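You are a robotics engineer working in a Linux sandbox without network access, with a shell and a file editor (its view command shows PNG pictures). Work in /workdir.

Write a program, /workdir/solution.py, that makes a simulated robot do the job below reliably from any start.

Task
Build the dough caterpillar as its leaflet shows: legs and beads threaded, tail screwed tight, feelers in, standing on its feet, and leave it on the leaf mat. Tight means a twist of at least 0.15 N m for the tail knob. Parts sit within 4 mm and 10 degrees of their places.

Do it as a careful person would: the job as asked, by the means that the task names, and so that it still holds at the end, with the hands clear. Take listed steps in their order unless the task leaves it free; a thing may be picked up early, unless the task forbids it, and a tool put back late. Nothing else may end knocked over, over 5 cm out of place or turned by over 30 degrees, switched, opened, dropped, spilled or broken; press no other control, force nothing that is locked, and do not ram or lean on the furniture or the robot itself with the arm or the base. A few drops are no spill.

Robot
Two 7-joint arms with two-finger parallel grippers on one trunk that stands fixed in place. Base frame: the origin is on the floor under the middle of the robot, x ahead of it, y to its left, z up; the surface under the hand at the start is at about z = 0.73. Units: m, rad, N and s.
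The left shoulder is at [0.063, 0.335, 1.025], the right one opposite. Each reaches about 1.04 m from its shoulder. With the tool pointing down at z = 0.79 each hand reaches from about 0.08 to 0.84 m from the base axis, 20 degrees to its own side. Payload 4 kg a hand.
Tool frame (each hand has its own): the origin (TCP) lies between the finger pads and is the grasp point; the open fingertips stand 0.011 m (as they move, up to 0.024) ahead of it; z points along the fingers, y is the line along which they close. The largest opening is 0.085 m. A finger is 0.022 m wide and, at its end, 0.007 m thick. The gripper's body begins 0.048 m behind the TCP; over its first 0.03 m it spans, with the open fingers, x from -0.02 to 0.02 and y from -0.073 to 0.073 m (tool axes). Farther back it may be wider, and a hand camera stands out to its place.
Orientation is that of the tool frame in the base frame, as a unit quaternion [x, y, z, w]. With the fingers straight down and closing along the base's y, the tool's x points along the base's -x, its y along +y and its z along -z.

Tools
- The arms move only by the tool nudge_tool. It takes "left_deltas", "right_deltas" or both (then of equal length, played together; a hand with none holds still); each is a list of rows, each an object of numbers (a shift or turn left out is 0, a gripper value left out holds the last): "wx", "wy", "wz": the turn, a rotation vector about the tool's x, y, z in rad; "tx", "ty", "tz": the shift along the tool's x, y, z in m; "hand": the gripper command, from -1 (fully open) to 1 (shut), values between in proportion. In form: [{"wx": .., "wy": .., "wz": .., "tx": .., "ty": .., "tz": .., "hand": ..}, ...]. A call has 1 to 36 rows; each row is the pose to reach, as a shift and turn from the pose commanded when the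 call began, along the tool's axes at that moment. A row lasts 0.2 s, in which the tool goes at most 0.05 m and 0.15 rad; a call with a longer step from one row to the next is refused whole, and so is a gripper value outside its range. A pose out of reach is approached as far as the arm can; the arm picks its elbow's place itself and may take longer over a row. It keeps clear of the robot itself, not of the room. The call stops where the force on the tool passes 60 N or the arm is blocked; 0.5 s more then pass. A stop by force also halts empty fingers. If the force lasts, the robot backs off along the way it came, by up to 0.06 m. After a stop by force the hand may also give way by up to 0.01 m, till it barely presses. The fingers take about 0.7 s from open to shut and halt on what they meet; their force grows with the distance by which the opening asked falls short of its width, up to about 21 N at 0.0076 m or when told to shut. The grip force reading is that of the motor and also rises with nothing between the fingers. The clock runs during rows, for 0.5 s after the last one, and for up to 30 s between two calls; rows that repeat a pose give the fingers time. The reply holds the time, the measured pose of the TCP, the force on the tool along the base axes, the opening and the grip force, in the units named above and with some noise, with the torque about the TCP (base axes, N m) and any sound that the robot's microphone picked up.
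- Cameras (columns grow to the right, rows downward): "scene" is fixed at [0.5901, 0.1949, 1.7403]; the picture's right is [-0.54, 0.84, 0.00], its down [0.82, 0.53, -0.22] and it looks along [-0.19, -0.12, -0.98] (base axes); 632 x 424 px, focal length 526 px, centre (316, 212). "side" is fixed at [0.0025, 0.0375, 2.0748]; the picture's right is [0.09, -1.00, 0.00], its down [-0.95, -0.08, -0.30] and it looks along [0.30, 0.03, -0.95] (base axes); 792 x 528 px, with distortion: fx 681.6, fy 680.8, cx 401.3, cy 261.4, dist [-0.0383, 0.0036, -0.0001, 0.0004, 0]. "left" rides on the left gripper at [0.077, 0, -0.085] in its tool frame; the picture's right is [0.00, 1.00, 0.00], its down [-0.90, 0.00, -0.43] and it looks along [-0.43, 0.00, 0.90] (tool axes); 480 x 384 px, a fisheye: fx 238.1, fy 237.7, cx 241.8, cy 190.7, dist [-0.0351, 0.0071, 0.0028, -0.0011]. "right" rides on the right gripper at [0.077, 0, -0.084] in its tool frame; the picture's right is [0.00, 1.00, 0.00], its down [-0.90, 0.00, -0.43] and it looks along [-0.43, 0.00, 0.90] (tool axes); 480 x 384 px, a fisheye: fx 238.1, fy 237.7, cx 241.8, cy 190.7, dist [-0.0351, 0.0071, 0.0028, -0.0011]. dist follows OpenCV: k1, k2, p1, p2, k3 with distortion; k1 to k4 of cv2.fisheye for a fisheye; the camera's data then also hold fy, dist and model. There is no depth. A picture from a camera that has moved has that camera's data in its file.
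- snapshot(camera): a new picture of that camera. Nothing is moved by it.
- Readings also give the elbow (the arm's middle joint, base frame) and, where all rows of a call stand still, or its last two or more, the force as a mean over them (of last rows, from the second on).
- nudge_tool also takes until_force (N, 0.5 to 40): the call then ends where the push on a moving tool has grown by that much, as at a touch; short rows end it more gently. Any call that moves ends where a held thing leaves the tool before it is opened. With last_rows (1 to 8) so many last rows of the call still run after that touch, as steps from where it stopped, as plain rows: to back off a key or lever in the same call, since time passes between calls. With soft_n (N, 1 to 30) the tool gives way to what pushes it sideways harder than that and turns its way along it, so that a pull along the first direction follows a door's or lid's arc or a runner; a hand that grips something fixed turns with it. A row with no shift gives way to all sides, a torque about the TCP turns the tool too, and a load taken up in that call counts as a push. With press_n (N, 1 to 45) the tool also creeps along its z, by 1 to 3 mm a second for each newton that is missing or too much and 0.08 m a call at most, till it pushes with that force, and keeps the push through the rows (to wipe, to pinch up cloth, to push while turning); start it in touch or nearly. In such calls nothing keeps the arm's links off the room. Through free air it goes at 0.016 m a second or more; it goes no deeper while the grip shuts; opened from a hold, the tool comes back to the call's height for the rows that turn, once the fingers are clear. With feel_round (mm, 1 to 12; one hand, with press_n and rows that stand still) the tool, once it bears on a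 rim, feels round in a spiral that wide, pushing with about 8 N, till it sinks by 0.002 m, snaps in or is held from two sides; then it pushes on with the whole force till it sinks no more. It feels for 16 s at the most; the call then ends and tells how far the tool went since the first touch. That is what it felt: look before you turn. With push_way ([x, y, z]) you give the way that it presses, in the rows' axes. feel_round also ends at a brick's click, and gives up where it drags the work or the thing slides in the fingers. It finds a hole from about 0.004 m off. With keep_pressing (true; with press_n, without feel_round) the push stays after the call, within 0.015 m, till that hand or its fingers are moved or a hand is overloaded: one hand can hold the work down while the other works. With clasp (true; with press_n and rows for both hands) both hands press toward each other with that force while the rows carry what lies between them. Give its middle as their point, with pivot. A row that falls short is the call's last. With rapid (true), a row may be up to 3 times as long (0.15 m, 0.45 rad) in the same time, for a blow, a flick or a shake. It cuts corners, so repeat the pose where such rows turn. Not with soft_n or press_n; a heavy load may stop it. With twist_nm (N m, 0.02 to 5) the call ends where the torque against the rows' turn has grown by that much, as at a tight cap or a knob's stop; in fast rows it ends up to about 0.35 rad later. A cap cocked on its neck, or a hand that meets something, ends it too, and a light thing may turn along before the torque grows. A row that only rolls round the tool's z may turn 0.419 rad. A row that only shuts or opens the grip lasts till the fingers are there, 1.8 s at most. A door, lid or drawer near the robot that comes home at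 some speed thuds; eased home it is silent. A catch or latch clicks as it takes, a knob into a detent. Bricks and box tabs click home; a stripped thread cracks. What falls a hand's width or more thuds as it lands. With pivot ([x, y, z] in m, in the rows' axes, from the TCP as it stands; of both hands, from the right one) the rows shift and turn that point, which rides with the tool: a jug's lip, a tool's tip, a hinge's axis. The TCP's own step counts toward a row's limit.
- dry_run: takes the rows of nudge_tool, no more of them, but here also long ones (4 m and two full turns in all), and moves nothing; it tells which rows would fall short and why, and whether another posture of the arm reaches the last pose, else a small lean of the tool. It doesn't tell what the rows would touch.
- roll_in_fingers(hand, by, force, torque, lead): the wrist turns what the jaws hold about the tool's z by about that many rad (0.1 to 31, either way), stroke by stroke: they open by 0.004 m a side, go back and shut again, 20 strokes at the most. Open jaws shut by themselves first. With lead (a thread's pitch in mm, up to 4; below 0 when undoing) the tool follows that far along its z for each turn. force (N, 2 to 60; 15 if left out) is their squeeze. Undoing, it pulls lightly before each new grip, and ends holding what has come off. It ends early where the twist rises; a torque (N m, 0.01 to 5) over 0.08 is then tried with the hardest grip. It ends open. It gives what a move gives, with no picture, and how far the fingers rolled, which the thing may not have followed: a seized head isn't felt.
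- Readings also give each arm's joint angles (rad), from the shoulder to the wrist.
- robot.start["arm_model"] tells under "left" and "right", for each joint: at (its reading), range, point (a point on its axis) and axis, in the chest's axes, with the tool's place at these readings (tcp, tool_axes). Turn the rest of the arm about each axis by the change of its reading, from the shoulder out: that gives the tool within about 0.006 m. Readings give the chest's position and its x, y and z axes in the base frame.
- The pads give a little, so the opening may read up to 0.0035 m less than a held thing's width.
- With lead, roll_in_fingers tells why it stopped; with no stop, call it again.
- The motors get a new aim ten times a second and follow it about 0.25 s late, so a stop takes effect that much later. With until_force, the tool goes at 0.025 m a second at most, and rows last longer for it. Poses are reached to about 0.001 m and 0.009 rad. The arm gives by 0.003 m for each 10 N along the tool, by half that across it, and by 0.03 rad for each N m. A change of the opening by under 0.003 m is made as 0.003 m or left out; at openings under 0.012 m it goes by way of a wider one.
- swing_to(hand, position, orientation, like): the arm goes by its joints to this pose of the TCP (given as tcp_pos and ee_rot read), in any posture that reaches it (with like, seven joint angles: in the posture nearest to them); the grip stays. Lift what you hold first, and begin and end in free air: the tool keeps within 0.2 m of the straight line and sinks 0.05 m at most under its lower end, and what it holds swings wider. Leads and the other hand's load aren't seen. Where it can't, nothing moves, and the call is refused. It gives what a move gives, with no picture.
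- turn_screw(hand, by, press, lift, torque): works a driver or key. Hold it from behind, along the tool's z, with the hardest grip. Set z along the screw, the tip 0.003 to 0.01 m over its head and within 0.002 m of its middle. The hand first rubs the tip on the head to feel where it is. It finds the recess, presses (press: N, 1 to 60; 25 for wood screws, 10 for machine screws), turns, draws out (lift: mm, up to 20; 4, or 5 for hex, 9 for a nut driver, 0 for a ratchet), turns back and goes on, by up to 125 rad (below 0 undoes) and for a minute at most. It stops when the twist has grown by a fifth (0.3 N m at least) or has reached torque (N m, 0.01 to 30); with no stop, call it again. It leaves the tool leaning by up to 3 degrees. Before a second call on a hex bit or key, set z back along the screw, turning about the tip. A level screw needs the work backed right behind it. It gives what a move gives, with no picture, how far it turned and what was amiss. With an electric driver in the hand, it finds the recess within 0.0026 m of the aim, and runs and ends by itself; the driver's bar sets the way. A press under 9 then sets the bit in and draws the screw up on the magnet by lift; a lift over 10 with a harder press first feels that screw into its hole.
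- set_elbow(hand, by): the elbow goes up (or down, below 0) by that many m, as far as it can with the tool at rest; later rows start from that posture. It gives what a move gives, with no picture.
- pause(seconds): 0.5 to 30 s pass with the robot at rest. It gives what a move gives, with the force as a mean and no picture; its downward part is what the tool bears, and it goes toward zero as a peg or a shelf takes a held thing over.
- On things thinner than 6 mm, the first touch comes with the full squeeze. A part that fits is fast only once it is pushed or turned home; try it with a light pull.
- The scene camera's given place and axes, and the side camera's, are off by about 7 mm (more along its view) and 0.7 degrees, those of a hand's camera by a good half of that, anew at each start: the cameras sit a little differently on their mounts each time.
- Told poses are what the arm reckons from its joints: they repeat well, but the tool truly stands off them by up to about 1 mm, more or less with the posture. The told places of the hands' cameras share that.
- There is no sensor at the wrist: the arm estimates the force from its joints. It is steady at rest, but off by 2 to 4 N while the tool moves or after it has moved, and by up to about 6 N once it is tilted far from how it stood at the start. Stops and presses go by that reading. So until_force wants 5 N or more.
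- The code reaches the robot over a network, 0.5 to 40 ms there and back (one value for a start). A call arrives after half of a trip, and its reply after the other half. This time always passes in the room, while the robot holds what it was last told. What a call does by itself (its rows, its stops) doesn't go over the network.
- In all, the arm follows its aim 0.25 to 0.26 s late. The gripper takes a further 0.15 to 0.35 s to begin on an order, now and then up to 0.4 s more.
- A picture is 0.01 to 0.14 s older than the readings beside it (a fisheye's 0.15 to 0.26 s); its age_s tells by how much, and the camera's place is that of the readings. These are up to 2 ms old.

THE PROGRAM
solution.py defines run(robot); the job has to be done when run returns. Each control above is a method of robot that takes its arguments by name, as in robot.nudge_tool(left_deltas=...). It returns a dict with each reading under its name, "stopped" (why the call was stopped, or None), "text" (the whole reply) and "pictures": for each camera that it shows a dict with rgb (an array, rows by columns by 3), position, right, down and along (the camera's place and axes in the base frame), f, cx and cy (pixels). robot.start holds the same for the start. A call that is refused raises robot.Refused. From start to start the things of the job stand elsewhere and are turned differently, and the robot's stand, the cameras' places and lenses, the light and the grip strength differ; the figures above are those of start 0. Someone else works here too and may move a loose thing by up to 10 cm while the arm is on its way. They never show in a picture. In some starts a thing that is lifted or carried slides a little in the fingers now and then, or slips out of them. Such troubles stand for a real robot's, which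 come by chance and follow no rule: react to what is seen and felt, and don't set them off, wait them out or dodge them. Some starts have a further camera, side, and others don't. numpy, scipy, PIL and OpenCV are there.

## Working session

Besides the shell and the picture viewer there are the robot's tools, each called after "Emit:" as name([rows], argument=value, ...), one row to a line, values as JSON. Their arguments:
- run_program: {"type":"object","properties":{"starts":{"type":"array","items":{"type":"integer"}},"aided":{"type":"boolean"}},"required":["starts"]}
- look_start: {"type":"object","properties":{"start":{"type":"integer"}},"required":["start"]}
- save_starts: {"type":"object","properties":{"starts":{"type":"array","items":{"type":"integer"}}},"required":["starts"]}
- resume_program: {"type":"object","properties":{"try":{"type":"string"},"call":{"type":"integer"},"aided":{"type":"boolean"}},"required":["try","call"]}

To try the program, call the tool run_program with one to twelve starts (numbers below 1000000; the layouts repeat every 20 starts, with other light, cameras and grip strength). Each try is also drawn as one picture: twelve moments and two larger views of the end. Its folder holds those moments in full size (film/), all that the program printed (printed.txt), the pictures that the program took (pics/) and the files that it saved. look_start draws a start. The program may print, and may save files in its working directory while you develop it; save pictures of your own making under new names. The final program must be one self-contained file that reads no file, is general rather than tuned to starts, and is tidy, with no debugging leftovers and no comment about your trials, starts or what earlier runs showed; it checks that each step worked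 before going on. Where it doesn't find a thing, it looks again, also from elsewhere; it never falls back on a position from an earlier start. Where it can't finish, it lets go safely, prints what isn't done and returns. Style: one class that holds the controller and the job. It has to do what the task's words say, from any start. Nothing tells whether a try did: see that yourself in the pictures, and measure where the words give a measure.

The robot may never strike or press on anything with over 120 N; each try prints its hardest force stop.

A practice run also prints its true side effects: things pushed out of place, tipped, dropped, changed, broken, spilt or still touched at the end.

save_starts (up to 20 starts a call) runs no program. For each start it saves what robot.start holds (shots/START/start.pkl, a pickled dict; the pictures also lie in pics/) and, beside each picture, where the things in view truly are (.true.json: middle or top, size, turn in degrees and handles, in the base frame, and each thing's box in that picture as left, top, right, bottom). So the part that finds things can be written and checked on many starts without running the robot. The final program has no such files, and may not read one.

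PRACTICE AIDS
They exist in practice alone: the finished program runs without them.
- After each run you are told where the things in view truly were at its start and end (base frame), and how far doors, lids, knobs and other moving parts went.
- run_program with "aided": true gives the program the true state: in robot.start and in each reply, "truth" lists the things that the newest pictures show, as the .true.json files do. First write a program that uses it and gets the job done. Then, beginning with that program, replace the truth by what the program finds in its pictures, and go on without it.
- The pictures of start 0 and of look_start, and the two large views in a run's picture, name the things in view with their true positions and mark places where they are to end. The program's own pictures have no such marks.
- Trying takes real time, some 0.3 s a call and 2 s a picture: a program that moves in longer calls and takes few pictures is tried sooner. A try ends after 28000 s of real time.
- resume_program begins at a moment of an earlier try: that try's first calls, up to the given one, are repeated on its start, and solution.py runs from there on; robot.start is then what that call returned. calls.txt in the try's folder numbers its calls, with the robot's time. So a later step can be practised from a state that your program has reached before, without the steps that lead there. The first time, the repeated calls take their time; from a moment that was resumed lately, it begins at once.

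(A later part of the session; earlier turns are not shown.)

```bash
cd /workdir; cat src/a_geometry.py src/b_shapes.py src/e_arms.py
```

```text
"""Builds the dough caterpillar of the leaflet and leaves it standing on the leaf mat.

The head is stood on the mat with its rod up, the legs and beads are threaded from above, and
the tail knob is screwed on while the other hand holds a leg. The caterpillar is then tipped
onto its feet and gets its feelers. Everything is found with the two hand cameras, by fitting
the outlines of the parts to the edges in the pictures.
"""
from itertools import product
from types import SimpleNamespace as Record

import cv2
import numpy as np
from numpy.linalg import inv, norm
from scipy.spatial.transform import Rotation

MM = 0.001
DEG = np.pi / 180
UP = np.array([0.0, 0.0, 1.0])
HANDS = ("left", "right")
TABLE = 0.73
MAT, MAT_TOP = (0.2, 0.4), TABLE + 2 * MM
LEAFLET_WIDTH, LEAFLET_HEIGHT, LEAFLET_SLOPE, LEAFLET_MARGIN = 0.42, 0.265, 0.72, 0.015
TURNS = np.arange(0, 360, 30) * DEG


# ------------------------------------------------------------------ poses, as 4 x 4 matrices

def frame(position=(0, 0, 0), turn=(0, 0, 0)):
    """The pose with that position and rotation vector; stacks of them give stacks."""
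    position, turn = np.broadcast_arrays(np.asarray(position, float), np.asarray(turn, float))
    pose = np.zeros(turn.shape[:-1] + (4, 4))
    matrices = Rotation.from_rotvec(turn.reshape(-1, 3).copy()).as_matrix()
    pose[..., :3, :3] = matrices.reshape(turn.shape + (3,))
    pose[..., :3, 3] = position
    pose[..., 3, 3] = 1
    return pose


def origin(pose):
    return pose[..., :3, 3]


def turn_of(pose):
    turns = Rotation.from_matrix(pose[..., :3, :3].reshape(-1, 3, 3)).as_rotvec()
    return turns.reshape(pose.shape[:-2] + (3,))


def apply(pose, points):
    return points @ np.swapaxes(pose[..., :3, :3], -1, -2) + pose[..., None, :3, 3]


def moved(pose, shift):
    return frame(shift) @ pose


def placed(pose, position):
    return moved(pose, position - origin(pose))


def at_height(pose, z):
    return moved(pose, np.multiply.outer(z - pose[..., 2, 3], UP))


def upright(position, yaw=0.0):
    return frame(position, np.multiply.outer(yaw, UP))


def aim(position, heading, lean=0.0):
    """A tool pose, fingers down, that leans them toward the heading and its camera away."""
    return upright(position, heading) @ frame(turn=(0, np.pi - lean, 0))


def tipped(position, heading, tilt=np.pi / 2):
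    """The pose of a part whose z is tipped toward the heading; lying flat, its x points down."""
    return upright(position, heading) @ frame(turn=(0, tilt, 0))


def heading_of(pose):
    """The heading with which aim, upright or tipped makes a pose."""
    return np.arctan2(-pose[..., 0, 1], pose[..., 1, 1])


def level_axes(pose):
    return upright((0, 0, 0), heading_of(pose))[:3, :3]


def stands(pose):
    return abs(pose[2, 2]) > 0.9


def toward(heading):
    return np.array([np.cos(heading), np.sin(heading), 0.0])


def wrap(angle):
    return (angle + np.pi) % (2 * np.pi) - np.pi


def unit(vectors):
    return vectors / np.maximum(norm(vectors, axis=-1, keepdims=True), 1e-12)


def apart(one, other):
    """The level distance between two poses."""
    return norm((origin(one) - origin(other))[..., :2], axis=-1)


def between(start, end, swing, share):
    """The pose a share of the way along a straight move that swings so far about the vertical."""
    rest = turn_of(inv(start) @ upright((0, 0, 0), -swing) @ end)
    pose = upright((0, 0, 0), swing * share) @ start @ frame(turn=rest * share)
    return placed(pose, origin(start) + (origin(end) - origin(start)) * share)


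def difference(one, other):
    """How far two poses are apart, and by what angle."""
    step = inv(one) @ other
    return norm(origin(step)), norm(turn_of(step))


# ------------------------------------------------------------------ the parts

# A shape is a list of convex pieces. Each has a mix of red, green and blue that reads higher
# inside its outline than outside. A piece that is `facing` somewhere is a hole in a surface.
MIX = {"blue": (-1, 0, 1), "orange": (1, 0, -1), "red": (1, -1, 0), "purple": (0, -3, 2.4),
       "pale": (0, 0, 2), "cream": (1, -2, 1), "wood": (2, 0, -2), "brown": (0.7, -1.9, 0),
       "dark": (-0.4, -0.5, -0.3), "dark blue": (0, -0.5, -1), "dark orange": (-1, -0.3, 0),
       "dark red": (-1.2, 0, 0)}
# Hue in degrees, saturation and brightness, each from and to, with the table taken for white.
COLOURS = {"blue": (180, 230, 0.45, 1, 0.2, 2), "orange": (18, 55, 0.6, 1, 0.4, 2),
           "red": (-25, 15, 0.52, 1, 0.25, 2), "purple": (240, 300, 0.28, 1, 0.2, 2),
           "brown": (-25, 32, 0.1, 0.6, 0.17, 0.72), "green": (80, 160, 0.09, 1, 0.3, 2),
           "wood": (10, 50, 0.2, 0.6, 0.45, 1.1)}


def piece(points, colour=None, facing=None):
    mix = None if colour is None else np.array(MIX[colour], float)
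    return Record(points=np.asarray(points, float) * MM, mix=mix, facing=facing)


def lathe(profile, sides=36):
    angles = np.arange(sides) * 2 * np.pi / sides
    return np.array([(r * np.cos(a), r * np.sin(a), z) for r, z in profile for a in angles])


def ball(radius, half_length, centre=0.0):
    angles = np.linspace(-1, 1, 13) * np.arcsin(half_length / radius)
    return lathe(zip(radius * np.cos(angles), centre + radius * np.sin(angles)))


def box(xs, ys, zs):
    return np.array([(x, y, z) for x in xs for y in ys for z in zs], float)


def plate(corners, side=1):
    return np.array([(x, side * y, z) for x, y in corners for z in (-5, 5)], float)


def posed(shape, pose):
    return [Record(points=apply(pose, each.points), mix=each.mix,
                   facing=None if each.facing is None else pose[:3, :3] @ each.facing)
            for each in shape]


def bead(colour):
    bores = [piece(lathe([(6.9, 16 * end)]), f"dark {colour}", end * UP) for end in (1, -1)]
    return [piece(ball(22.1, 18), colour)] + bores


def feeler(length):
    return [piece(ball(7.5, 7.5), "red"),
            piece(lathe([(3, 0), (3, 2.5 - length), (2, -length)], 16), "wood")]


def rod(start, colour="wood"):
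    """The rod, from so many mm above the head's middle up to its tip."""
    shaft = [piece(box((-4.5, 4.5), (-4.5, 4.5), (start, 224)), colour)] if start < 224 else []
    return shaft + [piece(lathe([(3.6, max(start, 224)), (3.6, 243), (2.8, 244)], 16), colour)]


# Each part's z runs along the rod, toward the tail, and its x toward the feet.
HUB = [(-14, 8.5), (-8.8, 14), (4.9, 14), (14, 4)]
SHANK = [(4.9, 14), (25.3, 21.8), (34, 21.8), (34, 11.5), (14, 4), (4.9, 4)]
TOE = [(25.3, 21.8), (27.2, 29), (31.5, 29), (34, 26), (34, 21.8)]
LEG = ([piece(np.r_[plate(HUB), plate(HUB, -1)], "brown")]
       + [piece(plate(corners, side), "brown") for corners in (SHANK, TOE) for side in (1, -1)]
       + [piece(box((-4.8, 4.8), (-4.8, 4.8), [5 * end]), "dark", end * UP) for end in (1, -1)])
KNOB = [piece(lathe([(15, -17), (16, -3.5), (14, 3), (10, 8), (6.7, 13), (1.5, 16)]), "purple")]
STICK = 51.5 * MM                      # from the middle of a feeler's ball to its foot
FEELER = feeler(51.5)
HEAD_BACK, ROD_TIP = 21 * MM, 244 * MM  # along the rod, from the middle of the head
HOLES = np.array([(-24.3, 11.35, -1.2), (-24.3, -11.35, -1.2)]) * MM
HOLE_DEPTH = 17 * MM
MOUTHS = [piece([hole + (side * 0.467 * y, y, z) for y, z, _ in lathe([(3.4, 0)], 16)], "dark",
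                unit(hole)) for hole, side in zip(HOLES / MM, (1, -1))]
HEAD = [piece(ball(27, 21), "cream")] + MOUTHS
BLOCK = [piece(box((-21, 69), (-20, 20), (-56.5, -34.5)), "wood")]   # about one of its feelers
# The open gripper as its own camera sees it: pad, finger, knuckle, links and palm, in tool axes.
GRIPPER = [piece(np.multiply(corners, (1, side, 1)), "dark") for side in (1, -1) for corners in (
    [(11.4, 48.5, -1.6), (11.3, 48.6, 6.2), (9.9, 41.6, 8.1), (-10.1, 42.3, 9.3),
     (-9.5, 41.8, -27)],
    [(7.7, 55.2, -25.1), (7.5, 55.3, -1.9), (7.4, 53.4, 3.1)],
    [(11.8, 56.3, -36), (12.9, 54.5, -32.9), (12.6, 52.5, -30.1)],
    [(8.1, 67.3, -35.3), (7.3, 60.9, -32.4)],
    [(12.6, 69.6, -66.7), (12.4, 73.1, -41.3), (12.4, 72.5, -38.7), (12.6, 70.2, -36.5),
     (13.1, 65.7, -35.9), (11.4, 62.3, -37.6)],
    [(-10.6, 61, -41.5), (-11, 58.2, -65.4)],
    [(17.9, 29.3, -67.7), (17.5, 40, -55.4), (17.5, 31.3, -47.7), (18.1, 20.7, -60)],
    [(8.8, 23.6, -56.4), (9, 20.1, -53.1), (8.9, 16.2, -51.2)],
    [(11.1, 16.3, -49.7), (11, 7.8, -49.7), (10.8, 3.8, -50.7)])]


SPINS, FLIP = upright((0, 0, 0), TURNS), frame(turn=(np.pi, 0, 0))


def kind_of_part(shape, colour, symmetries, ways, sway=(1, 6), soft=False, **measures):
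    """A kind of part; its symmetries are the turns after which it is the same.

    It is put in place in one of so many ways round, and may be seen to sway in the fingers by
    so many degrees about its x and y. Its measures, in mm: its radius and height; the height of
    its middle with its z upright and level; the least and greatest width of its patch of colour;
    the opening with which the fingers come, what they shut to, and the least that they read with
    it gripped.
    """
    return Record(shape=shape, colour=colour, symmetries=symmetries, round=len(symmetries) > 2,
                  ways=SPINS[::len(SPINS) // ways], sway=sway, soft=soft,
                  **{name: np.multiply(value, MM) for name, value in measures.items()})


# A bead is soft and a firm grip narrows its bore, so it is held lightly and square to the rod.
PARTS = {
    "leg": kind_of_part(LEG, "brown", np.array([np.eye(4), FLIP]), 1, radius=32, height=10,
                        standing=5, lying=34, patch=(20, 65), opening=48, squeeze=0, gripped=25),
    "knob": kind_of_part(KNOB, "purple", SPINS, 12, radius=17, height=33,
                         standing=17, lying=16, patch=(24, 50), opening=55, squeeze=0, gripped=28),
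    "feeler": kind_of_part(FEELER, "red", SPINS, 12, (4, 6), radius=9, height=64, standing=56.5,
                           lying=7.5, patch=(7, 23), opening=35, squeeze=9, gripped=11),
    **{colour: kind_of_part(bead(colour), colour, np.r_[SPINS, SPINS @ FLIP], 4, (1, 0.3), True,
                            radius=23, height=40, standing=18, lying=22, patch=(32, 68),
                            opening=64, squeeze=41, gripped=36)
       for colour in ("blue", "orange", "red")}}
ORDER = ("leg", "blue", "orange", "leg", "red", "blue", "leg", "orange", "knob")
LENGTHS = np.array([2 * PARTS[kind].standing for kind in ORDER])
TOPS = HEAD_BACK + np.r_[0, np.cumsum(LENGTHS)]    # where so many parts end, from the head's middle
PLACES = frame(np.outer(TOPS[:-1] + LENGTHS / 2, UP))
WAIST, LEGS_ON = PLACES[3], 7          # the middle leg, and the count of parts with the last one
STANDING, LYING = MAT_TOP + HEAD_BACK, MAT_TOP + 34 * MM   # the height of the head's middle


def body_shape(count):
    """The head and its rod with so many parts on it."""
    return HEAD + rod(21) + [each for kind, place in zip(ORDER[:count], PLACES)
                             for each in posed(PARTS[kind].shape, place) if each.facing is None]


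# ------------------------------------------------------------------ the arms

JOINT_MARGINS = np.array([0.4, 0.3, 0.4, 0.25, 0.4, 0.25, 0.45])


def arm_model(start, hand):
    model, chest = start["arm_model"][hand], np.array(start["chest position"])
    turn = Rotation.from_matrix(np.transpose(model["tool_axes"])).as_rotvec()
    return Record(at=np.array(model["at"]), limits=np.transpose(model["range"]),
                  points=chest + model["point"], axes=unit(np.array(model["axis"])),
                  tool=frame(chest + model["tcp"], turn))


def forward(arm, joints):
    """For rows of joint angles: the tool's pose, and each axis as a point and a direction."""
    links = frame(arm.points, (joints - arm.at)[..., None] * arm.axes) @ frame(-arm.points)
    for joint in range(1, 7):
        links[:, joint] = links[:, joint - 1] @ links[:, joint]
    return (links[:, -1] @ arm.tool, apply(links, arm.points[:, None])[:, :, 0],
            (links[..., :3, :3] @ arm.axes[..., None])[..., 0])


def follow(arm, joints, goals, steps=20):
    """Foresees straight moves from rows of joint angles to as many goals.

    Each move swings about the vertical by the way round that suits the arm better. Its strain
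    is 0 for an arm at ease and 1 at a joint's limit.
    """
    count = len(joints)
    joints, goals = np.r_[joints, joints], np.r_[goals, goals]
    start = forward(arm, joints)[0]
    swing = wrap(heading_of(goals) - heading_of(start))
    swing[count:] -= np.copysign(2 * np.pi, swing[count:])
    strain, tools, bones = np.zeros(2 * count), [], []
    for share in np.minimum(np.arange(1, steps + 3) / steps, 1):
        tool, points, axes = forward(arm, joints)
        wanted = between(start, goals, swing, share)
        error = np.c_[origin(wanted) - origin(tool), turn_of(wanted @ inv(tool))]
        slopes = np.concatenate([np.cross(axes, origin(tool)[:, None] - points), axes], axis=2)
        damped = slopes.swapaxes(1, 2) @ slopes + 1e-4 * np.eye(6)
        joints = joints + (slopes @ np.linalg.solve(damped, error[..., None]))[..., 0]
        room = np.minimum(joints - arm.limits[0], arm.limits[1] - joints)
        straight_elbow, straight_wrist = 1.5 - joints[:, 3] / 0.4, 0.6 - abs(joints[:, 5]) / 0.6
        strain = np.max([strain, (1 - room / JOINT_MARGINS).max(axis=1), straight_elbow,
                         straight_wrist], axis=0)
        tools.append(wanted)
        bones.append(points[:, 3:6])
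    strain += norm(error[:, :3], axis=1) / 0.01
    effort = strain + 0.05 * abs(swing)
    rows = np.arange(count) + count * (effort[count:] + 0.2 < effort[:count])
    return Record(joints=joints[rows], swing=swing[rows], strain=strain[rows],
                  tools=np.stack(tools, axis=1)[rows], bones=np.stack(bones, axis=1)[rows])


def hand_balls(opening):
    """Balls that fill the hand from its fingertips to the wrist: x, y, z and radius."""
    half = opening / 2 / MM
    sides = [(x, half + 4, z, 6) for x in (-6, 6) for z in (17, 3)] + [
        (0, half + 8, -12, 12), (0, half + 14, -35, 18), (0, 50, -60, 24), (78, 8, -102, 27)]
    middle = [(0, 0, -72, 24), (-36, 0, -100, 26), (45, 0, -110, 25), (0, 0, -120, 42),
              (0, 0, -170, 45), (0, 0, -220, 48), (0, 0, -265, 50)]
    return np.r_[sides, np.multiply(sides, (1, -1, 1, 1)), middle] * MM


def foresee(arm, joints, route, opening, obstacles, taken=None):
    """The joint angles after rows of routes, and a cost for their strain and their nearness.

    taken are the poses of the things that the routes are to pick up, which are no obstacles.
    """
    balls = hand_balls(opening)
    radii = np.r_[balls[:, 3], 0.095, 0.055, 0.055]   # with the elbow and the wrist's joints
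    strain, cost, gaps = 0, 0, np.full((len(obstacles), len(joints)), np.inf)
    for goals in route:
        move = follow(arm, joints, goals)
        joints, strain = move.joints, np.maximum(strain, move.strain)
        cost += 0.06 * abs(move.swing) + norm(origin(goals) - origin(move.tools[:, 0]), axis=1)
        move.bones[:, :, 0, :2] -= 0.1 * move.tools[..., :2, 2]   # the elbow leans with the hand
        centres = np.concatenate([apply(move.tools, balls[:, :3]), move.bones], axis=2)
        for gap, each in zip(gaps, obstacles):
            sheared = centres - (centres[..., 2:] - TABLE) * (each.slope, 0, 0)
            outside = np.maximum(each.low - sheared, sheared - each.high)
            beside, beyond = norm(np.maximum(outside[..., :2], 0), axis=-1), outside[..., 2]
            beside += np.minimum(outside[..., :2].max(axis=-1), 0) - each.radius
            distance = (np.hypot(np.maximum(beside, 0), np.maximum(beyond, 0))
                        + np.minimum(np.maximum(beside, beyond), 0))
            np.minimum(gap, (distance - radii).min(axis=(1, 2)), out=gap)
    for gap, each in zip(gaps, obstacles):
        counts = (taken is None or each.high[2] > TABLE + 0.07
                  or norm(origin(taken)[:, :2] - each.low[:2], axis=1) > each.radius)
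        cost += counts * 3 * np.maximum(1 - gap / 0.015, 0) ** 2
    return joints, cost + 4 * strain ** 2
```

```bash
cd /workdir; cat src/c_seeing.py src/d_finding.py
```

```text
# ------------------------------------------------------------------ pictures

def make_view(picture, tool, opening, mount=None):
    """A hand camera's picture, white-balanced on its bright parts, with the camera's pose.

    mount is the camera's pose in the tool's frame, and the told one where it is left out.
    """
    rgb = picture["rgb"].astype(np.float32)
    brightness = rgb.sum(axis=2)
    low, high = np.percentile(brightness, (60, 90))
    white = np.median(rgb[(brightness >= low) & (brightness <= high)], axis=0)
    axes = np.column_stack([picture[axis] for axis in ("right", "down", "along")])
    told = frame(picture["position"], Rotation.from_matrix(axes).as_rotvec())
    return Record(rgb=cv2.GaussianBlur(rgb / np.maximum(white, 1), (0, 0), 0.6), tool=tool,
                  pose=told if mount is None else tool @ mount, dist=np.array(picture["dist"]),
                  focal=np.array([picture["f"], picture["fy"]]),
                  centre=np.array([picture["cx"], picture["cy"]]),
                  blanks=posed(fingers(opening), tool))


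def fingers(opening):
    """Blank pieces for what the hand hides in its own picture."""
    half = opening / 2 / MM
    tip = 24 - 13 * (half / 42.5) ** 3
    blocks = [box((-11, 11), (half, half + 8), (tip - 38, tip)),
              box((-8, 8), (half, half + 14), (tip - 45, tip - 6)),
              np.r_[box((-14, 19), (half + 1, half + 30), [tip - 42]),
                    box((-19, 19), (0, 62), [-80]), box([-19], (0, 40), [-48])]]
    return [piece(block * (1, side, 1)) for block in blocks for side in (1, -1)]


def hiding(view, shape):
    """The view with whatever a posed shape covers left out."""
    blanks = [piece(each.points / MM) for each in shape
              if each.facing is None and apply(inv(view.pose), each.points)[:, 2].max() > 0]
    return Record(**{**vars(view), "blanks": view.blanks + blanks})


def from_tool(view):
    """The view in the frame of the tool that took it."""
    back = inv(view.tool)
    return Record(**{**vars(view), "pose": back @ view.pose, "blanks": posed(view.blanks, back)})


def stretch(view, angle):
    return np.polyval(np.r_[view.dist[::-1], 1], np.minimum(angle, np.pi / 2) ** 2)


def project(view, points):
    local = (points - origin(view.pose)) @ view.pose[:3, :3]
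    angle = np.arctan2(norm(local[..., :2], axis=-1), local[..., 2])[..., None]
    return unit(local[..., :2]) * angle * stretch(view, angle) * view.focal + view.centre


def sight(view, pixels):
    """The directions, in the base frame, in which those pixels look."""
    offset = (pixels - view.centre) / view.focal
    angle = radius = norm(offset, axis=-1, keepdims=True)
    for _ in range(6):
        angle = radius / stretch(view, angle)
    return np.concatenate([unit(offset) * np.sin(angle), np.cos(angle)], -1) @ view.pose[:3, :3].T


def in_picture(view, pixels, margin=6):
    size = np.array(view.rgb.shape[1::-1])
    return (((pixels > margin) & (pixels < size - margin)).all(axis=-1)
            & (norm(pixels - view.centre, axis=-1) < 0.53 * size[0] - margin))


def sample(view, pixels):
    pixels = pixels.astype(np.float32)
    return cv2.remap(view.rgb, pixels[..., 0], pixels[..., 1], cv2.INTER_LINEAR)


def coloured(rgb, colour):
    hue, saturation, value = np.moveaxis(cv2.cvtColor(rgb, cv2.COLOR_RGB2HSV), -1, 0)
    first, last, pale, full, dark, bright = COLOURS[colour]
    return (((hue - first) % 360 < last - first) & (saturation > pale) & (saturation <= full)
            & (value > dark) & (value < bright))


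def patches(view, colour, z):
    """The patches of a colour, each as the points where its pixels meet the level z."""
    mask = cv2.morphologyEx(coloured(view.rgb, colour).astype(np.uint8), cv2.MORPH_OPEN,
                            np.ones((3, 3), np.uint8))
    for blank in view.blanks:
        cv2.fillConvexPoly(mask, cv2.convexHull(project(view, blank.points).astype(np.int32)), 0)
    count, labels = cv2.connectedComponents(mask)
    eye, found = origin(view.pose), []
    for label in range(1, count):
        pixels = np.argwhere(labels == label)[:, ::-1]
        rays = sight(view, pixels)
        if len(pixels) >= 9 and rays[:, 2].max() < -0.15:
            ranges = (z - eye[2]) / rays[:, 2]
            points = eye + rays * ranges[:, None]
            width = 2 * np.sqrt((ranges ** 2).sum() / view.focal.prod() / np.pi)
            found.append(Record(points=points, middle=points.mean(axis=0), width=width))
    return found


def outline(view, shape, spacing=2.5):
    """Points along the outline of a posed shape: in space, in the picture, normal and mix."""
    eye = origin(view.pose)
    shape = [each for each in shape if each.facing is None
             or each.facing @ unit(eye - each.points.mean(axis=0)) > 0.35]
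    middles = [each.points.mean(axis=0) for each in shape if each.mix is not None]
    if not middles:
        return np.split(np.zeros((0, 10)), (3, 5, 7), axis=1)
    ahead = unit(unit(middles - eye).sum(axis=0))
    across = unit(np.cross(ahead, view.pose[:3, 1]))
    axes = np.column_stack([across, np.cross(ahead, across), ahead])
    hulls, rims = [], []
    for each in shape:
        local = (each.points - eye) @ axes
        flat = local[:, :2] / np.maximum(local[:, 2:], 0.1 * norm(local, axis=1, keepdims=True))
        order = cv2.convexHull(flat.astype(np.float32), returnPoints=False)[:, 0]
        order = np.r_[order, order[0]]
        outward = unit(np.diff(flat[order], axis=0)[:, ::-1] * (1, -1))
        if each.facing is None:
            hulls.append((each, outward, (outward * flat[order[1:]]).sum(axis=1)))
        if each.mix is not None:
            rims.append((each, each.points[order], outward))
    found = []
    for each, corners, outward in rims:
        angles = norm(np.diff(unit(corners - eye), axis=0), axis=1)
        lengths = np.r_[0, np.cumsum(angles)] * view.focal[0]
        marks = np.arange(spacing / 2, lengths[-1], spacing)
        side = np.searchsorted(lengths, marks) - 1
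        share = (marks - lengths[side]) / np.diff(lengths)[side]
        ranges = norm(corners - eye, axis=1)
        share = share * ranges[side] / (share * ranges[side] + (1 - share) * ranges[side + 1])
        points = corners[side] + (corners[side + 1] - corners[side]) * share[:, None]
        local = (points - eye) @ axes
        beyond = local[:, :2] / local[:, 2:] + outward[side] * 1.5 / view.focal[0]
        pixels = project(view, points)
        keep = in_picture(view, pixels)
        for other, normals, limits in hulls:
            if other is not each and (each.facing is None or other.mix is None):
                keep &= (beyond @ normals.T > limits).any(axis=1)
        along = unit(project(view, points + unit(np.diff(corners, axis=0))[side] * 1e-5) - pixels)
        found.append(np.c_[points, pixels, along[:, ::-1] * (1, -1),
                           np.tile(each.mix, (len(points), 1))][keep])
    return np.split(np.concatenate(found), (3, 5, 7), axis=1)


def edges(view, pixels, normals, mixes, reach):
    """How far along each normal the picture's edge lies, and how much that finding counts."""
    steps = np.arange(-reach - 1.5, reach + 1.6, 0.5)
    colours = sample(view, pixels[:, None] + normals[:, None] * steps[:, None])
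    profile = (colours * mixes[:, None]).sum(axis=2)
    fall, steps = profile[:, :-4] - profile[:, 4:], steps[2:-2]
    left, middle, right = fall[:, :-2], fall[:, 1:-1], fall[:, 2:]
    peaks = np.where((middle >= left) & (middle >= right), middle, 0)
    best = np.argmax(peaks / (1 + (steps[1:-1] / reach) ** 2), axis=1)
    left, middle, right, peak = (row[np.arange(len(best)), best]
                                 for row in (left, middle, right, peaks))
    offsets = steps[1:-1][best] + 0.25 * (right - left) / np.maximum(2 * middle - left - right, 1e-6)
    return np.where(peak > 0, offsets, 0), np.clip((peak - 0.04) / 0.08, 0, 1)


def fit(views, shape, guess, slack, reaches=(8, 5, 3, 2, 2), axes=np.eye(3), give=MM):
    """The pose near a guess at which a shape's outline lies on the edges in the pictures.

    slack is the uncertainty of the guess along and about the axes, in mm and degrees; the
    shape may also swell a little. Returns the pose and the share of the outline that the
    pictures bear out.
    """
    scale = np.r_[np.multiply(slack, np.repeat((MM, DEG), 3)), 0.4]
    change, pose, score = np.zeros(7), guess, 0.0
    for reach in reaches:
        slopes, gaps, weights = [], [], []
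        for view in views:
            points, pixels, normals, mixes = outline(view, posed(shape, pose) + view.blanks)
            if len(points):
                offsets, counts = edges(view, pixels, normals, mixes, reach)
                pull = ((project(view, points + axes.T[:, None] * 1e-5) - pixels) * normals).sum(2)
                twist = np.cross((points - origin(pose)) @ axes, pull.T)
                swell = 1 + give * view.focal[0] / norm(points - origin(view.pose), axis=1)
                slopes.append(np.c_[pull.T / 1e-5, twist / 1e-5, swell] * scale)
                gaps.append(offsets - change[6] * scale[6] * swell)
                weights.append(counts)
        if sum(map(len, gaps)) < 7:
            return guess, 0.0
        slopes, gaps, weights = (np.concatenate(rows) for rows in (slopes, gaps, weights))
        step = np.zeros(7)
        for tolerance in (reach, reach / 2, reach / 4, reach / 4):
            trust = weights / (1 + ((gaps - slopes @ step) / tolerance) ** 2) ** 2
            step = np.linalg.solve(slopes.T * trust @ slopes + np.eye(7),
                                   slopes.T * trust @ gaps - change)
        change += step
        score = np.mean(weights * np.exp(-(gaps - slopes @ step) ** 2))
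        shift, turn = (change * scale)[:6].reshape(2, 3) @ axes.T
        pose = placed(frame(turn=turn) @ guess, origin(guess) + shift)
    return pose, score


def evidence(view, shape, pose, score):
    """How much a fit counts for: a long outline that is borne out tells more than a short one."""
    return len(outline(view, posed(shape, pose) + view.blanks)[0]) * score ** 2


def cover(view, shape, colour, inset=2):
    """The share of a posed shape's outline that has the colour so many pixels inside it."""
    solid = [each for each in shape if each.facing is None]
    _, pixels, normals, _ = outline(view, solid + view.blanks)
    if len(pixels) < 6:
        return 0.0
    return coloured(sample(view, (pixels - inset * normals)[None]), colour).mean()


# ------------------------------------------------------------------ finding things

def obstacle(xs, ys, zs, radius=0.0, slope=0.0):
    """A box, given by ranges or single values, that is widened by the radius and may lean back."""
    return Record(low=np.array([np.min(each) for each in (xs, ys, zs)]),
                  high=np.array([np.max(each) for each in (xs, ys, zs)]),
                  radius=radius, slope=slope)


def clearest(fits):
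    return max(fits, key=lambda found: found[1], default=(None, 0.0))


def find_mount(view):
    """The camera's pose in the tool's frame, from the open gripper's outline, and the score."""
    view = from_tool(view)
    view.blanks = []
    seen, score = clearest(
        fit([view], posed(GRIPPER, inv(view.pose)), view.pose @ frame((0, 0, depth * MM)),
            (3, 3, 6, 0.4, 0.4, 0.4), (16, 12, 8, 5, 3, 2, 2, 2), view.pose[:3, :3], 0)
        for depth in (-8, -4, 0, 4, 8))
    return view.pose @ inv(seen) @ view.pose, score


def find_mat(views):
    """The middle of the mat, with y along its length and x away from the robot."""
    greens = [patch.points[:, :2] for view in views for patch in patches(view, "green", MAT_TOP)
              if patch.width > 0.1]
    if not greens:
        return []
    hull = cv2.convexHull(np.concatenate(greens).astype(np.float32))
    shape = Record(**cv2.moments(hull))
    mat = upright((shape.m10 / shape.m00, shape.m01 / shape.m00, MAT_TOP),
                  np.arctan2(-2 * shape.mu11, shape.mu02 - shape.mu20) / 2)
    # In a glaring picture only the leaf shows, which is a little smaller than the mat.
    sides = np.ptp(hull[:, 0] @ mat[:2, :2], axis=0)
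    return [mat] if np.allclose(sides, np.subtract(MAT, 0.015), atol=0.045) else []


def on_mat(mat, points, margin=0.0):
    return (abs(apply(inv(mat), points)[..., :2]) < np.divide(MAT, 2) - margin).all()


def find_leaflet(views, mat):
    """The leaflet as an obstacle: its print is the busiest stretch of the slope behind the mat."""
    foot, step = mat[0, 3] + MAT[0] / 2 + 0.025, 2 * MM
    ys, heights = np.meshgrid(np.arange(-0.4, 0.45, step), np.arange(0.02, 0.2, step))
    grid = np.stack([foot + LEAFLET_SLOPE * heights, ys, TABLE + heights], axis=-1)
    busy = sum((abs(np.gradient(sample(view, project(view, grid)).sum(axis=2), axis=0)) > 0.08)
               .sum(axis=0) for view in views)
    middle = ys[0, np.argmax(np.convolve(busy, np.ones(int((LEAFLET_WIDTH - 0.02) / step)), "same"))]
    return obstacle((foot - LEAFLET_MARGIN, 2), middle + np.array([-0.5, 0.5]) * (LEAFLET_WIDTH + 0.02),
                    (0, TABLE + LEAFLET_HEIGHT), slope=LEAFLET_SLOPE)


def is_print(leaflet, eye, point):
    """Whether a line of sight meets the leaflet before it gets to that point."""
    near, far = (x - leaflet.slope * (z - TABLE) - leaflet.low[0] - LEAFLET_MARGIN
                 for x, _, z in (eye, point))
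    y = eye[1] + (point - eye)[1] * near / (near - far)
    return far > 0 and leaflet.low[1] < y < leaflet.high[1]


def find_column(views, count):
    """Where the colours of the standing rod, with so many parts on it, line up best."""
    bands = [(PARTS[kind].colour, place[2, 3]) for kind, place in zip(ORDER[:count], PLACES)]
    bands += [("wood", height) for height in np.arange(TOPS[count] + 10 * MM, ROD_TIP, 20 * MM)]
    grid = np.stack(np.meshgrid(np.arange(0.25, 0.8, 3 * MM), np.arange(-0.4, 0.45, 3 * MM),
                                STANDING), axis=-1)[:, :, 0]
    votes = sum(coloured(sample(view, project(view, grid + height * UP)), colour).astype(float)
                for colour, height in bands for view in views)
    return grid.reshape(-1, 3)[np.argmax(cv2.blur(votes, (3, 3)))]


def body_guesses(views, count):
    """Poses that the head may have with so many parts on its rod, standing or lying."""
    yield from upright(find_column(views, count), TURNS if count else TURNS[:1])
    for view in views if count == len(ORDER) else ():
        for tail in sized_patches(view, PARTS["knob"], LYING):
            for middle in sized_patches(view, PARTS["red"], LYING):
                along = unit(tail.middle - middle.middle)
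                yield tipped(tail.middle - PLACES[-1, 2, 3] * along, np.arctan2(along[1], along[0]))


def find_body(views, count, last):
    """The head's pose, with so many parts on its rod: where it last was, or else anywhere."""
    shape, slack = body_shape(count), (6, 6, 0.5, 0.1, 0.1, 6 if count else 0.1)
    expected = [] if last is None else last @ SPINS if count and stands(last) else [last]
    for guesses in (expected, body_guesses(views, count)):
        pose, score = clearest(fit(views, shape, guess, slack) for guess in guesses)
        if score > 0.5:
            return [pose]
    return []


def is_there(views, part, pose):
    """Whether the views show that part at that pose."""
    pose, score = fit(views, part.shape, pose, (1, 1, 2, 1, 1, 2), (3, 2))
    shape = posed(part.shape, pose)
    return score > 0.4 and np.mean([cover(view, shape, part.colour) for view in views]) > 0.4


def has_feeler(views, place):
    """Whether the views show a feeler in that place, in which it may lean a little."""
    pose, score = fit(views, feeler(34), place, (4, 4, 2, 8, 8, 0.1))
    off, top = origin(inv(place) @ pose), posed(FEELER[:1], pose)
    return (score > 0.4 and norm(off[:2]) < 10 * MM and abs(off[2]) < 5 * MM
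            and np.mean([cover(view, top, "red") for view in views]) > 0.4)


def sized_patches(view, part, z):
    return [patch for patch in patches(view, part.colour, z)
            if part.patch[0] < patch.width < part.patch[1]]


def part_guesses(view, kind, mat):
    """For each patch that may be such a part: the shapes and poses that it may have."""
    part = PARTS[kind]
    for high, low in zip(patches(view, part.colour, TABLE + part.standing),
                         patches(view, part.colour, TABLE + part.lying)):
        steep = unit(origin(view.pose) - high.middle)[2] > 0.5
        if not (steep and part.patch[0] < low.width and high.width < part.patch[1]):
            continue
        high, low = (patch.middle + (MAT_TOP - TABLE) * on_mat(mat, low.middle[None]) * UP
                     for patch in (high, low))
        if kind == "leg":
            yield ([(LEG, upright(high - 10 * MM * toward(turn), turn)) for turn in TURNS]
                   + [(LEG, tipped(low, turn)) for turn in TURNS[:6]])
        elif kind == "feeler":
            yield ([(FEELER + BLOCK, upright(high, turn)) for turn in TURNS]
                   + [(FEELER, tipped(low, turn * DEG, 85 * DEG)) for turn in range(0, 360, 15)])
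        else:
            yield ([(part.shape, upright(high))]
                   + [(part.shape, tipped(low, turn, tilt * DEG))
                      for turn in TURNS for tilt in (90, 55)[:1 + part.soft]])


def fit_loose(views, part, shape, guess, mm, degrees, reaches=(8, 5, 3, 2)):
    """Fits a part that rests on the table. A bead may rest on its round side at any tilt."""
    turn = 0.1 if part.round and stands(guess) and shape is part.shape else degrees
    slack = (mm, mm, 0.4, 0.1, turn if part.soft else 0.1, turn)
    return fit(views, shape, guess, slack, reaches, level_axes(guess))


def find_parts(views, kind, mat, leaflet):
    """The poses of the loose parts of a kind that the views show."""
    part, found = PARTS[kind], []
    enough = 0.73 if part.soft else 0.6    # other roundish things can pass for a bead
    for view in views:
        for options in part_guesses(view, kind, mat):
            fits = [fit_loose([view], part, shape, guess, 8, 15) for shape, guess in options]
            # A lying part has fewer marks to match, so it has to fit by far the better.
            pose, score = clearest((pose, score * (1 if stands(pose) else 0.87))
                                   for pose, score in fits)
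            if score > enough and not is_print(leaflet, origin(view.pose), origin(pose)):
                found.append((pose, score / norm(origin(pose) - origin(view.pose))))
    poses = []
    for pose, _ in sorted(found, key=lambda each: -each[1]):
        if all(apart(pose, other) > part.radius for other in poses):
            poses.append(pose)
    return poses


def find_obstacles(views):
    """Cylinders round all that may be a loose part."""
    found = []
    for view, part in product(views, PARTS.values()):
        for patch in sized_patches(view, part, TABLE + part.standing):
            if all(norm(patch.middle[:2] - other.low[:2]) > 10 * MM for other in found):
                found.append(obstacle(*patch.middle[:2], (0, TABLE + part.height), part.radius))
    return found
```

```bash
cd /workdir; cat dev/mk.py dev/d2.py dev/t70.py dev/t56.py dev/t68.py dev/lib.py dev/ed.py
```

```text
import sys,glob
src=''.join(open(f).read() for f in sorted(glob.glob('/workdir/src/[a-y]_*.py')))
args=sys.argv[1:]
if not args: src+=open('/workdir/src/z_run.py').read()
for f in args:
    if f.endswith('.pkl'): src+='\nRESUME='+repr(open(f,'rb').read())+'\n'
    elif f.endswith('.py'): src+='\n\n'+open(f).read()
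    else: src+='\n'+f+'\n'
open('/workdir/solution.py','w').write(src)
compile(src,'solution.py','exec')
import pickle as _pk, time as _time, inspect as _insp, traceback as _tb
_LOG=open('log.txt','w')
np.set_printoptions(precision=2,suppress=True,linewidth=220)
def _six(F): return np.r_[origin(F)/MM,turn_of(F)/DEG].round(1)
def log(*a): print(*a,file=_LOG,flush=True)
def _callers(n=3):
    names=[f.function for f in _insp.stack(0)[2:9] if not f.function.startswith('<') and f.function not in('look','call','play','move','wrapped')]
    return '<'.join(names[:n])
_fit=fit
def fit(views,shape,guess,slack,*a,**k):
    pose,score=_fit(views,shape,guess,slack,*a,**k)
    c=_insp.currentframe().f_back.f_code.co_name
    if c in('pick_up','find_top','face_work','find_holes'):
        log(f'      fit {c} score {score:.2f} shift {(origin(pose)-origin(guess))/MM} turn {turn_of(pose@inv(guess))/DEG} -> {origin(pose)/MM}')
    if c=='look_at_load' and slack[0]<0.5: DEV.steady=score
    return pose,score
_is=is_there
def is_there(views,part,pose):
    p,score=_fit(views,part.shape,pose,(1,1,2,1,1,2),(3,2)); cov=[cover(v,posed(part.shape,p),part.colour) for v in views]
    r=_is(views,part,pose)
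    if r or score>0.3 or min(cov)>0.3: log(f'      is_there {part.colour} z {pose[2,3]:.3f} score {score:.2f} cover {np.array(cov)} dz {(p[2,3]-pose[2,3])/MM:.1f} {r}')
    return r
_hf=has_feeler
def has_feeler(views,place):
    pose,score=_fit(views,feeler(34),place,(4,4,2,8,8,.1)); r=_hf(views,place)
    if score>0.25: log(f'      has_feeler score {score:.2f} off {origin(inv(place)@pose)/MM} cover {np.array([cover(v,posed(FEELER[:1],pose),"red") for v in views])} {r}')
    return r
_fp=find_parts
def find_parts(views,kind,*a):
    r=_fp(views,kind,*a); log(f'      find_parts {kind} {len(views)} views:',[(_six(p)[:2].tolist(),round(heading_of(p)/DEG),'up' if stands(p) else 'LYING') for p in r]); return r
class Dev(Builder):
    n=0; ncall=0; weak=0
    def t(self): return f"[{self.readings['t']:.0f}s c{self.ncall}]"
    def call(self,name,**k):
        self.ncall+=1
        super().call(name,**k); r=self.readings
        if r['stopped'] or name not in('nudge_tool','pause'):
            h=k.get('hand') or ('left' if 'left_deltas' in k else 'right')
            extra=[l for l in r['text'].split('\n') if l.startswith(('fingers','strokes','stopped','sound'))]
            log('     ',self.t(),name,_callers(2),h,r[h+'_tcp_pos'],'F',r[h+'_contact_force'],'w',r[h+'_gripper_width'],[e[:110] for e in extra])
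        if name=='set_elbow': log('      elbows',r['left_elbow'],r['right_elbow'])
        if r['left_elbow'][1]>0.392: log('      ELBOW',self.t(),_callers(2),r['left_elbow'])
        for l in r['text'].split('\n'):
            if 'sound' in l.lower() or 'heard' in l.lower(): log('      SOUND',self.t(),l)
    def play(self,hand,steps,**o):
        wanted=self.aims[hand]@frame(steps[-1][:3],steps[-1][3:])
        r=super().play(hand,steps,**o); e=inv(wanted)@self.tool(hand)
        if r=='done' and (norm(origin(e))>1.5*MM or norm(turn_of(e))>1*DEG): log('      off',self.t(),_callers(2),hand,_six(e),'q',self.joints(hand)[0])
        return r
    def grip(self,hand,opening):
        super().grip(hand,opening)
        if self.opening(hand)>opening+0.0005 and opening<0.08: log('      grip',self.t(),hand,_callers(1),round(opening,4),'->',self.opening(hand),self.readings[hand+'_finger_force'])
    def grip_force(self,hand):
        f=super().grip_force(hand); log('      force',self.t(),hand,round(f,2),self.opening(hand)); return f
    def state(self): return {k:v for k,v in vars(self).items() if k not in('robot','views','readings')}
    def look(self,hand):
        self.call("pause", seconds=0.5)
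        r=self.robot.snapshot(camera=hand); p=r['pictures'][hand]; tag=_callers(2); self.ncall+=1
        q=dict(p); q['rgb']=cv2.imencode('.png',p['rgb'])[1]
        _pk.dump((q,{k:v for k,v in self.readings.items() if k!='pictures'},r.get('truth'),self.state()),open(f'snap_{self.n:03d}_{hand}_{tag.replace("<","-")}.pkl','wb'))
        log(f'    look {self.n}',self.t(),hand,tag); self.n+=1; self.truth=r.get('truth')
        return make_view(p, self.tool(hand), self.opening(hand), self.mounts.get(hand))
    def look_at_load(self,load,*a):
        before=load.held; v=super().look_at_load(load,*a); self.last_load=load
        log('      held %.2f'%self.steady,_six(load.grip@load.held),'change',_six(inv(before)@load.held),'w',self.opening(load.hand),self.true_off(self.tool(load.hand)@load.held,load.part)); return v
    def true_off(self,pose,part):
        if not self.truth: return ''
        c=(pose@frame({'brown':(0.01,0,0)}.get(part.colour,(0,0,-0.0215) if part is PARTS['feeler'] else (0,0,0))))[:3,3]
        t=min((t for t in self.truth if 'centre' in t),key=lambda t:norm(np.array(t['centre'])-c))
        return f"true-est {(np.array(t['centre'])-c)/MM} tilt {t.get('tilt')} yaw {t['yaw']} vs {heading_of(pose)/DEG:.0f}"
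    def plan(self,errand,poses):
        p=super().plan(errand,poses); G=p.pose@p.grip
        log(f"    plan {errand.kind} {p.hand} cost {p.cost:.1f} toll {p.toll:.1f} from {origin(p.pose)[:2]/MM} heading {heading_of(G)/DEG:.0f} lean {np.arccos(-G[2,2])/DEG:.0f} to {origin(p.end)/MM} heading {heading_of(p.end@p.grip)/DEG:.0f} {'high' if p.route[0][2,3]>1 else ''}"); return p
    def find_turn(self,hand):
        super().find_turn(hand); log('      turn',round(heading_of(self.body)/DEG,1),[(t['centre'],t['yaw']) for t in self.truth or [] if 'head' in t['name']])
    def survey(self):
        super().survey()
        log('SURVEY',self.t(),_time.strftime('%H:%M:%S'),'count',self.count,'body',origin(self.body)/MM,round(heading_of(self.body)/DEG,1),'squared',self.squared,'tight',self.tight,'feelers',self.feelers,'mat',_six(self.mat)[[0,1,5]],'leaflet',round((self.leaflet.low[1]+self.leaflet.high[1])/2,3),'next',[n for n,_ in self.steps_left()[:1]])
        if self.count>=7 and self.truth: log('        truth',[(t['name'][:5],[round(c*1000) for c in t['centre']],t['yaw'],t.get('tilt',0)) for t in self.truth if 'centre' in t and any(k in t['name'] for k in('head','leg','knob'))])
        self.surveys=getattr(self,'surveys',0)+1; key=(self.count,self.squared,self.tight,len(self.feelers),stands(self.body))
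        self.same=self.same+1 if key==getattr(self,'key',0) else 0; self.key=key
        if self.same>MAX_SAME: _print('stuck'); raise SystemExit
        _pk.dump(self.state(),open(f'state_{self.ncall:04d}.pkl','wb'))
_print=print
def print(*a,**k):
    if 'file' in k: return _print(*a,**k)
    _print(DEV.t(),*a); log('PRINT',DEV.t(),*a)
    if str(a[0]).startswith('Setback'):
        log(''.join(_tb.format_exc().splitlines(True)[-14:-1:1]) if 0 else [f.name for f in _tb.extract_tb(__import__('sys').exc_info()[2])])
        DEV.setbacks+=1
        if DEV.setbacks>=MAX_SETBACKS: raise SystemExit
MAX_SETBACKS=14
MAX_SAME=5
RESUME=None
def run(robot):
    global DEV
    if RESUME and robot.start['t']>1:
        state=_pk.loads(RESUME); DEV=Dev.__new__(Dev); vars(DEV).update(state); DEV.robot=robot; DEV.readings=robot.start; DEV.views=[]
    else: DEV=Dev(robot)
    DEV.setbacks=0; DEV.truth=None
    try: DEV.build()
    except SystemExit: _print('given up')
    log('END',DEV.t(),_time.strftime('%H:%M:%S'))
exec(open('dev/lib.py').read())
exec('def explain'+open('dev/t9.py').read().split('def explain')[1].split('def trial')[0])
fs=sorted(glob.glob('runs/056_start41/snap_*'))[-2:]; vs=[shot('056_start41',int(os.path.basename(f)[5:8])) for f in fs]
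show([v.raw for v in vs],2)
b=builder_of(vs[1]); b.views=vs
class Stop(Exception): pass
def fetch(e,poses):
    p=b.plan(e,poses); print('toll',p.toll); explain(b,p,e.depth); raise Stop
b.fetch=fetch
pl=b.plan
def plan(e,poses):
    p=pl(e,poses); print('plan',len(e.ends),six(poses[0])[:2],round(heading_of(poses[0])/DEG),round(p.cost,1)); return p
b.plan=plan
try: b.add_feeler()
except Stop: pass
import glob,re,sys
for d in sorted(glob.glob(f'runs/{sys.argv[1]}_start*'),key=lambda s:int(s.split('start')[1])):
    L=open(d+'/log.txt').read().split('\n'); out=[]; kind=None; S=0
    for l in L:
        m=re.match(r'\s+plan (\w+) (\w+) cost ([\d.inf]+) toll ([\d.inf]+) .* lean (\d+) to \[\s*(\S+)\s+(\S+)\s+(\S+?)\s*\]',l)
        if m: kind=m[1]; lean=m[5]; cost=m[3]; aside=float(m[8])<900
        m=re.match(r'\s+force \[(\d+)s c\d+\] (\w+) ([\d.]+) ([\d.]+)',l)
        if m:
            if kind=='leg': S=float(m[3]); out.append(f'LEG')
            else: out.append(f'{kind[:2]}{m[2][0]}/{lean}{">" if aside else ""}:{float(m[3]):.2f}@{float(m[4])*1000:.1f}')
        if l.startswith('PRINT'):
            out.append('SLIP' if 'left the tool' in l else 'weak' if 'get hold' in l else 'moved' if 'no longer' in l else 'LOST' if 'lost' in l else l[15:50])
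    print(d[5:],'S',S,' '.join(out)); print()
import glob,re,sys,pickle,os
for d in sorted(glob.glob(f'runs/{sys.argv[1]}_start*')):
    L=open(d+'/log.txt').read().split('\n'); kind=None; cur=None; print(d)
    def flush():
        if cur: print('   ',' '.join(cur))
    for i,l in enumerate(L):
        m=re.match(r'\s+plan (\w+) (\w+) cost .* lean (\d+) to',l)
        if m: kind=m[1]; lean=m[3]
        if 'grip<grip' in l and 'left the tool' in l and '<pick' not in l: ev=True
        m=re.match(r'\s+force \[(\d+)s c\d+\] (\w+) ([\d.]+) ([\d.]+)',l)
        if m:
            flush(); cur=[f'{kind[:2]}/{lean}'+('!' if 'left the tool' in L[i-1] else ''),f'{m[3]}@{float(m[4])*1000:.1f}:'] if kind in('blue','red','orange') else None; hand=m[2]
        if cur:
            m=re.match(r'\s+look (\d+) .* look_at_load',l)
            if m:
                p,rd,tr,st=pickle.load(open(glob.glob(f'{d}/snap_{int(m[1]):03d}_*')[0],'rb')); cur.append(f"{rd[hand+'_finger_force']}")
            m=re.match(r'\s+held \S+ \[(.*?)\]',l)
            if m: h=[float(x) for x in m[1].split()]; 
            if m and (abs(h[2])>1 or abs(h[0])>1): cur[-1]+=f'({h[0]},{h[2]})'
            if 'left the tool' in l and 'grip<' not in l: cur.append('ALARM')
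            if 'Setback' in l: cur.append('SETBACK'); flush(); cur=None
            if 'SURVEY' in l: flush(); cur=None
import sys,glob,pickle,json,os,time
sys.path.insert(0,'/workdir/dev')
src=''.join(open(f).read() for f in sorted(glob.glob('/workdir/src/[a-y]_*.py')))
open(f'/workdir/job{os.getpid()}.tmp','w').write(src); os.replace(f'/workdir/job{os.getpid()}.tmp','/workdir/job.py')
sys.path.insert(0,'/workdir')
from job import *
import job
from snaps import sheet,snap
np.set_printoptions(precision=4,suppress=True,linewidth=200)
def tool_of(rd,h): return frame(rd[h+'_tcp_pos'],Rotation.from_quat(rd[h+'_ee_rot']).as_rotvec())
def start_view(s,h,mount=None):
    st=pickle.load(open(f'/workdir/shots/{s}/start.pkl','rb'))
    v=make_view(st['pictures'][h],tool_of(st,h),st[h+'_gripper_width'],mount); v.raw=st['pictures'][h]['rgb']
    return v,json.load(open(f'/workdir/shots/{s}/pics/000_{h}.true.json'))['things']
def snap_view(run,n,mounts=None):
    f=glob.glob(f'/workdir/runs/{run:03d}_*/snap_{n:03d}_*')[0]; h='left' if '_left_' in f else 'right'
    p,rd,tr=pickle.load(open(f,'rb'))
    v=make_view(p,tool_of(rd,h),rd[h+'_gripper_width'],mounts[h] if mounts else None); v.raw=p['rgb']; v.hand=h; v.tag=os.path.basename(f)[5:-4]
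    return v,tr
def colour_at(v,C):
    px=project(v,np.array([C+[.016*np.cos(a),.016*np.sin(a),.012] for a in range(6)]))
    c=sample(v,px[None]); return max(('blue','orange','red'),key=lambda k:coloured(c,k).sum())
def true_pose(t):
    C=np.array(t.get('centre',t.get('top'))); a=t['yaw']*DEG; n=t['name']
    if n=='leaf mat': return upright(C,a+np.pi/2)
    if n=='leg piece': return upright(C-0.01*toward(a),a)
    if n=='caterpillar head': return upright([*C[:2],0.753],a)
    if n=='feeler': return upright(C+0.0215*UP,a)
    return upright(C,a)
def true_shape(v,t):
    n=t['name']
    if n=='dough bead': return PARTS[colour_at(v,np.array(t['centre']))].shape
    return {'leg piece':LEG,'caterpillar head':body_shape(0),'feeler':FEELER,'tail knob':KNOB}.get(n)
def draw(v,shape,zoom=4,hidden=None,crop=True,size=None,reach=2,gamma=0.8):
    pts,px,nm,mx=outline(v,shape+v.blanks)
    im=(255*(v.raw/255.)**gamma).astype('u1')
    if not len(px): return im
    off,w=edges(v,px,nm,mx,reach)
    lo=np.maximum(px.min(0)-12,0).astype(int) if crop else np.array([0,0]); hi=(px.max(0)+12).astype(int) if crop else np.array([480,384])
    im=im[lo[1]:hi[1],lo[0]:hi[0]]
    if size: zoom=size/max(im.shape[:2])
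    im=cv2.resize(im,None,fx=zoom,fy=zoom,interpolation=cv2.INTER_CUBIC)
    for p,o,k in zip(px,off,w):
        q=((p-lo+0.5)*zoom-0.5); cv2.circle(im,tuple(np.round(q*8).astype(int)),9,(0,255,0) if k>.5 and abs(o)<1 else (255,0,255),-1,cv2.LINE_AA,3)
    return im
def show(ims,cols=4,names=None,out='/workdir/v/a.png'): cv2.imwrite(out,sheet(ims,cols,names)[...,::-1])
def six(F): return np.r_[origin(F)/MM,turn_of(F)/DEG].round(2)
def run_view(folder,n,mounts):
    f=glob.glob(f'/workdir/runs/{folder}/snap_{n:03d}_*')[0]; h='left' if '_left_' in f else 'right'
    p,rd,tr=pickle.load(open(f,'rb'))
    v=make_view(p,tool_of(rd,h),rd[h+'_gripper_width'],mounts[h]); v.raw=p['rgb']; v.hand=h; v.tag=os.path.basename(f)[5:-4]; v.rd=rd
    return v,tr
MOUNTS=pickle.load(open('/workdir/v/mounts2.pkl','rb'))
NAMES={'leg':'leg piece','knob':'tail knob','feeler':'feeler','blue':'dough bead','orange':'dough bead','red':'dough bead'}
def yaw_of(p): return np.arctan2(p[1,0],p[0,0])
def shot(folder,n):
    f=(glob.glob(f'/workdir/runs/{folder}/snap_{n:03d}_*') or glob.glob(f'/workdir/runs/{folder}*/snap_{n:03d}_*'))[0]; h='left' if '_left_' in f else 'right'
    p,rd,tr,st=pickle.load(open(f,'rb')); p['rgb']=cv2.imdecode(p['rgb'],1)
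    v=make_view(p,tool_of(rd,h),rd[h+'_gripper_width'],st['mounts'].get(h)); v.raw=p['rgb']; v.hand=h; v.tag=os.path.basename(f)[5:-4]; v.rd=rd; v.truth=tr; v.st=Record(**st)
    return v
def builder_of(v):
    b=Builder.__new__(Builder); vars(b).update(vars(v.st)); b.readings=v.rd; b.views=[]; return b
def raws(folder,ns,cols=4):
    vs=[shot(folder,n) for n in ns]; show([v.raw for v in vs],cols,[v.tag[:40] for v in vs])
def edit(p,*pairs):
    p='/workdir/src/'+p if '/' not in p else p
    s=open(p).read()
    for a,b in pairs:
        assert s.count(a)==1,(s.count(a),a)
        s=s.replace(a,b)
    open(p,'w').write(s)
```

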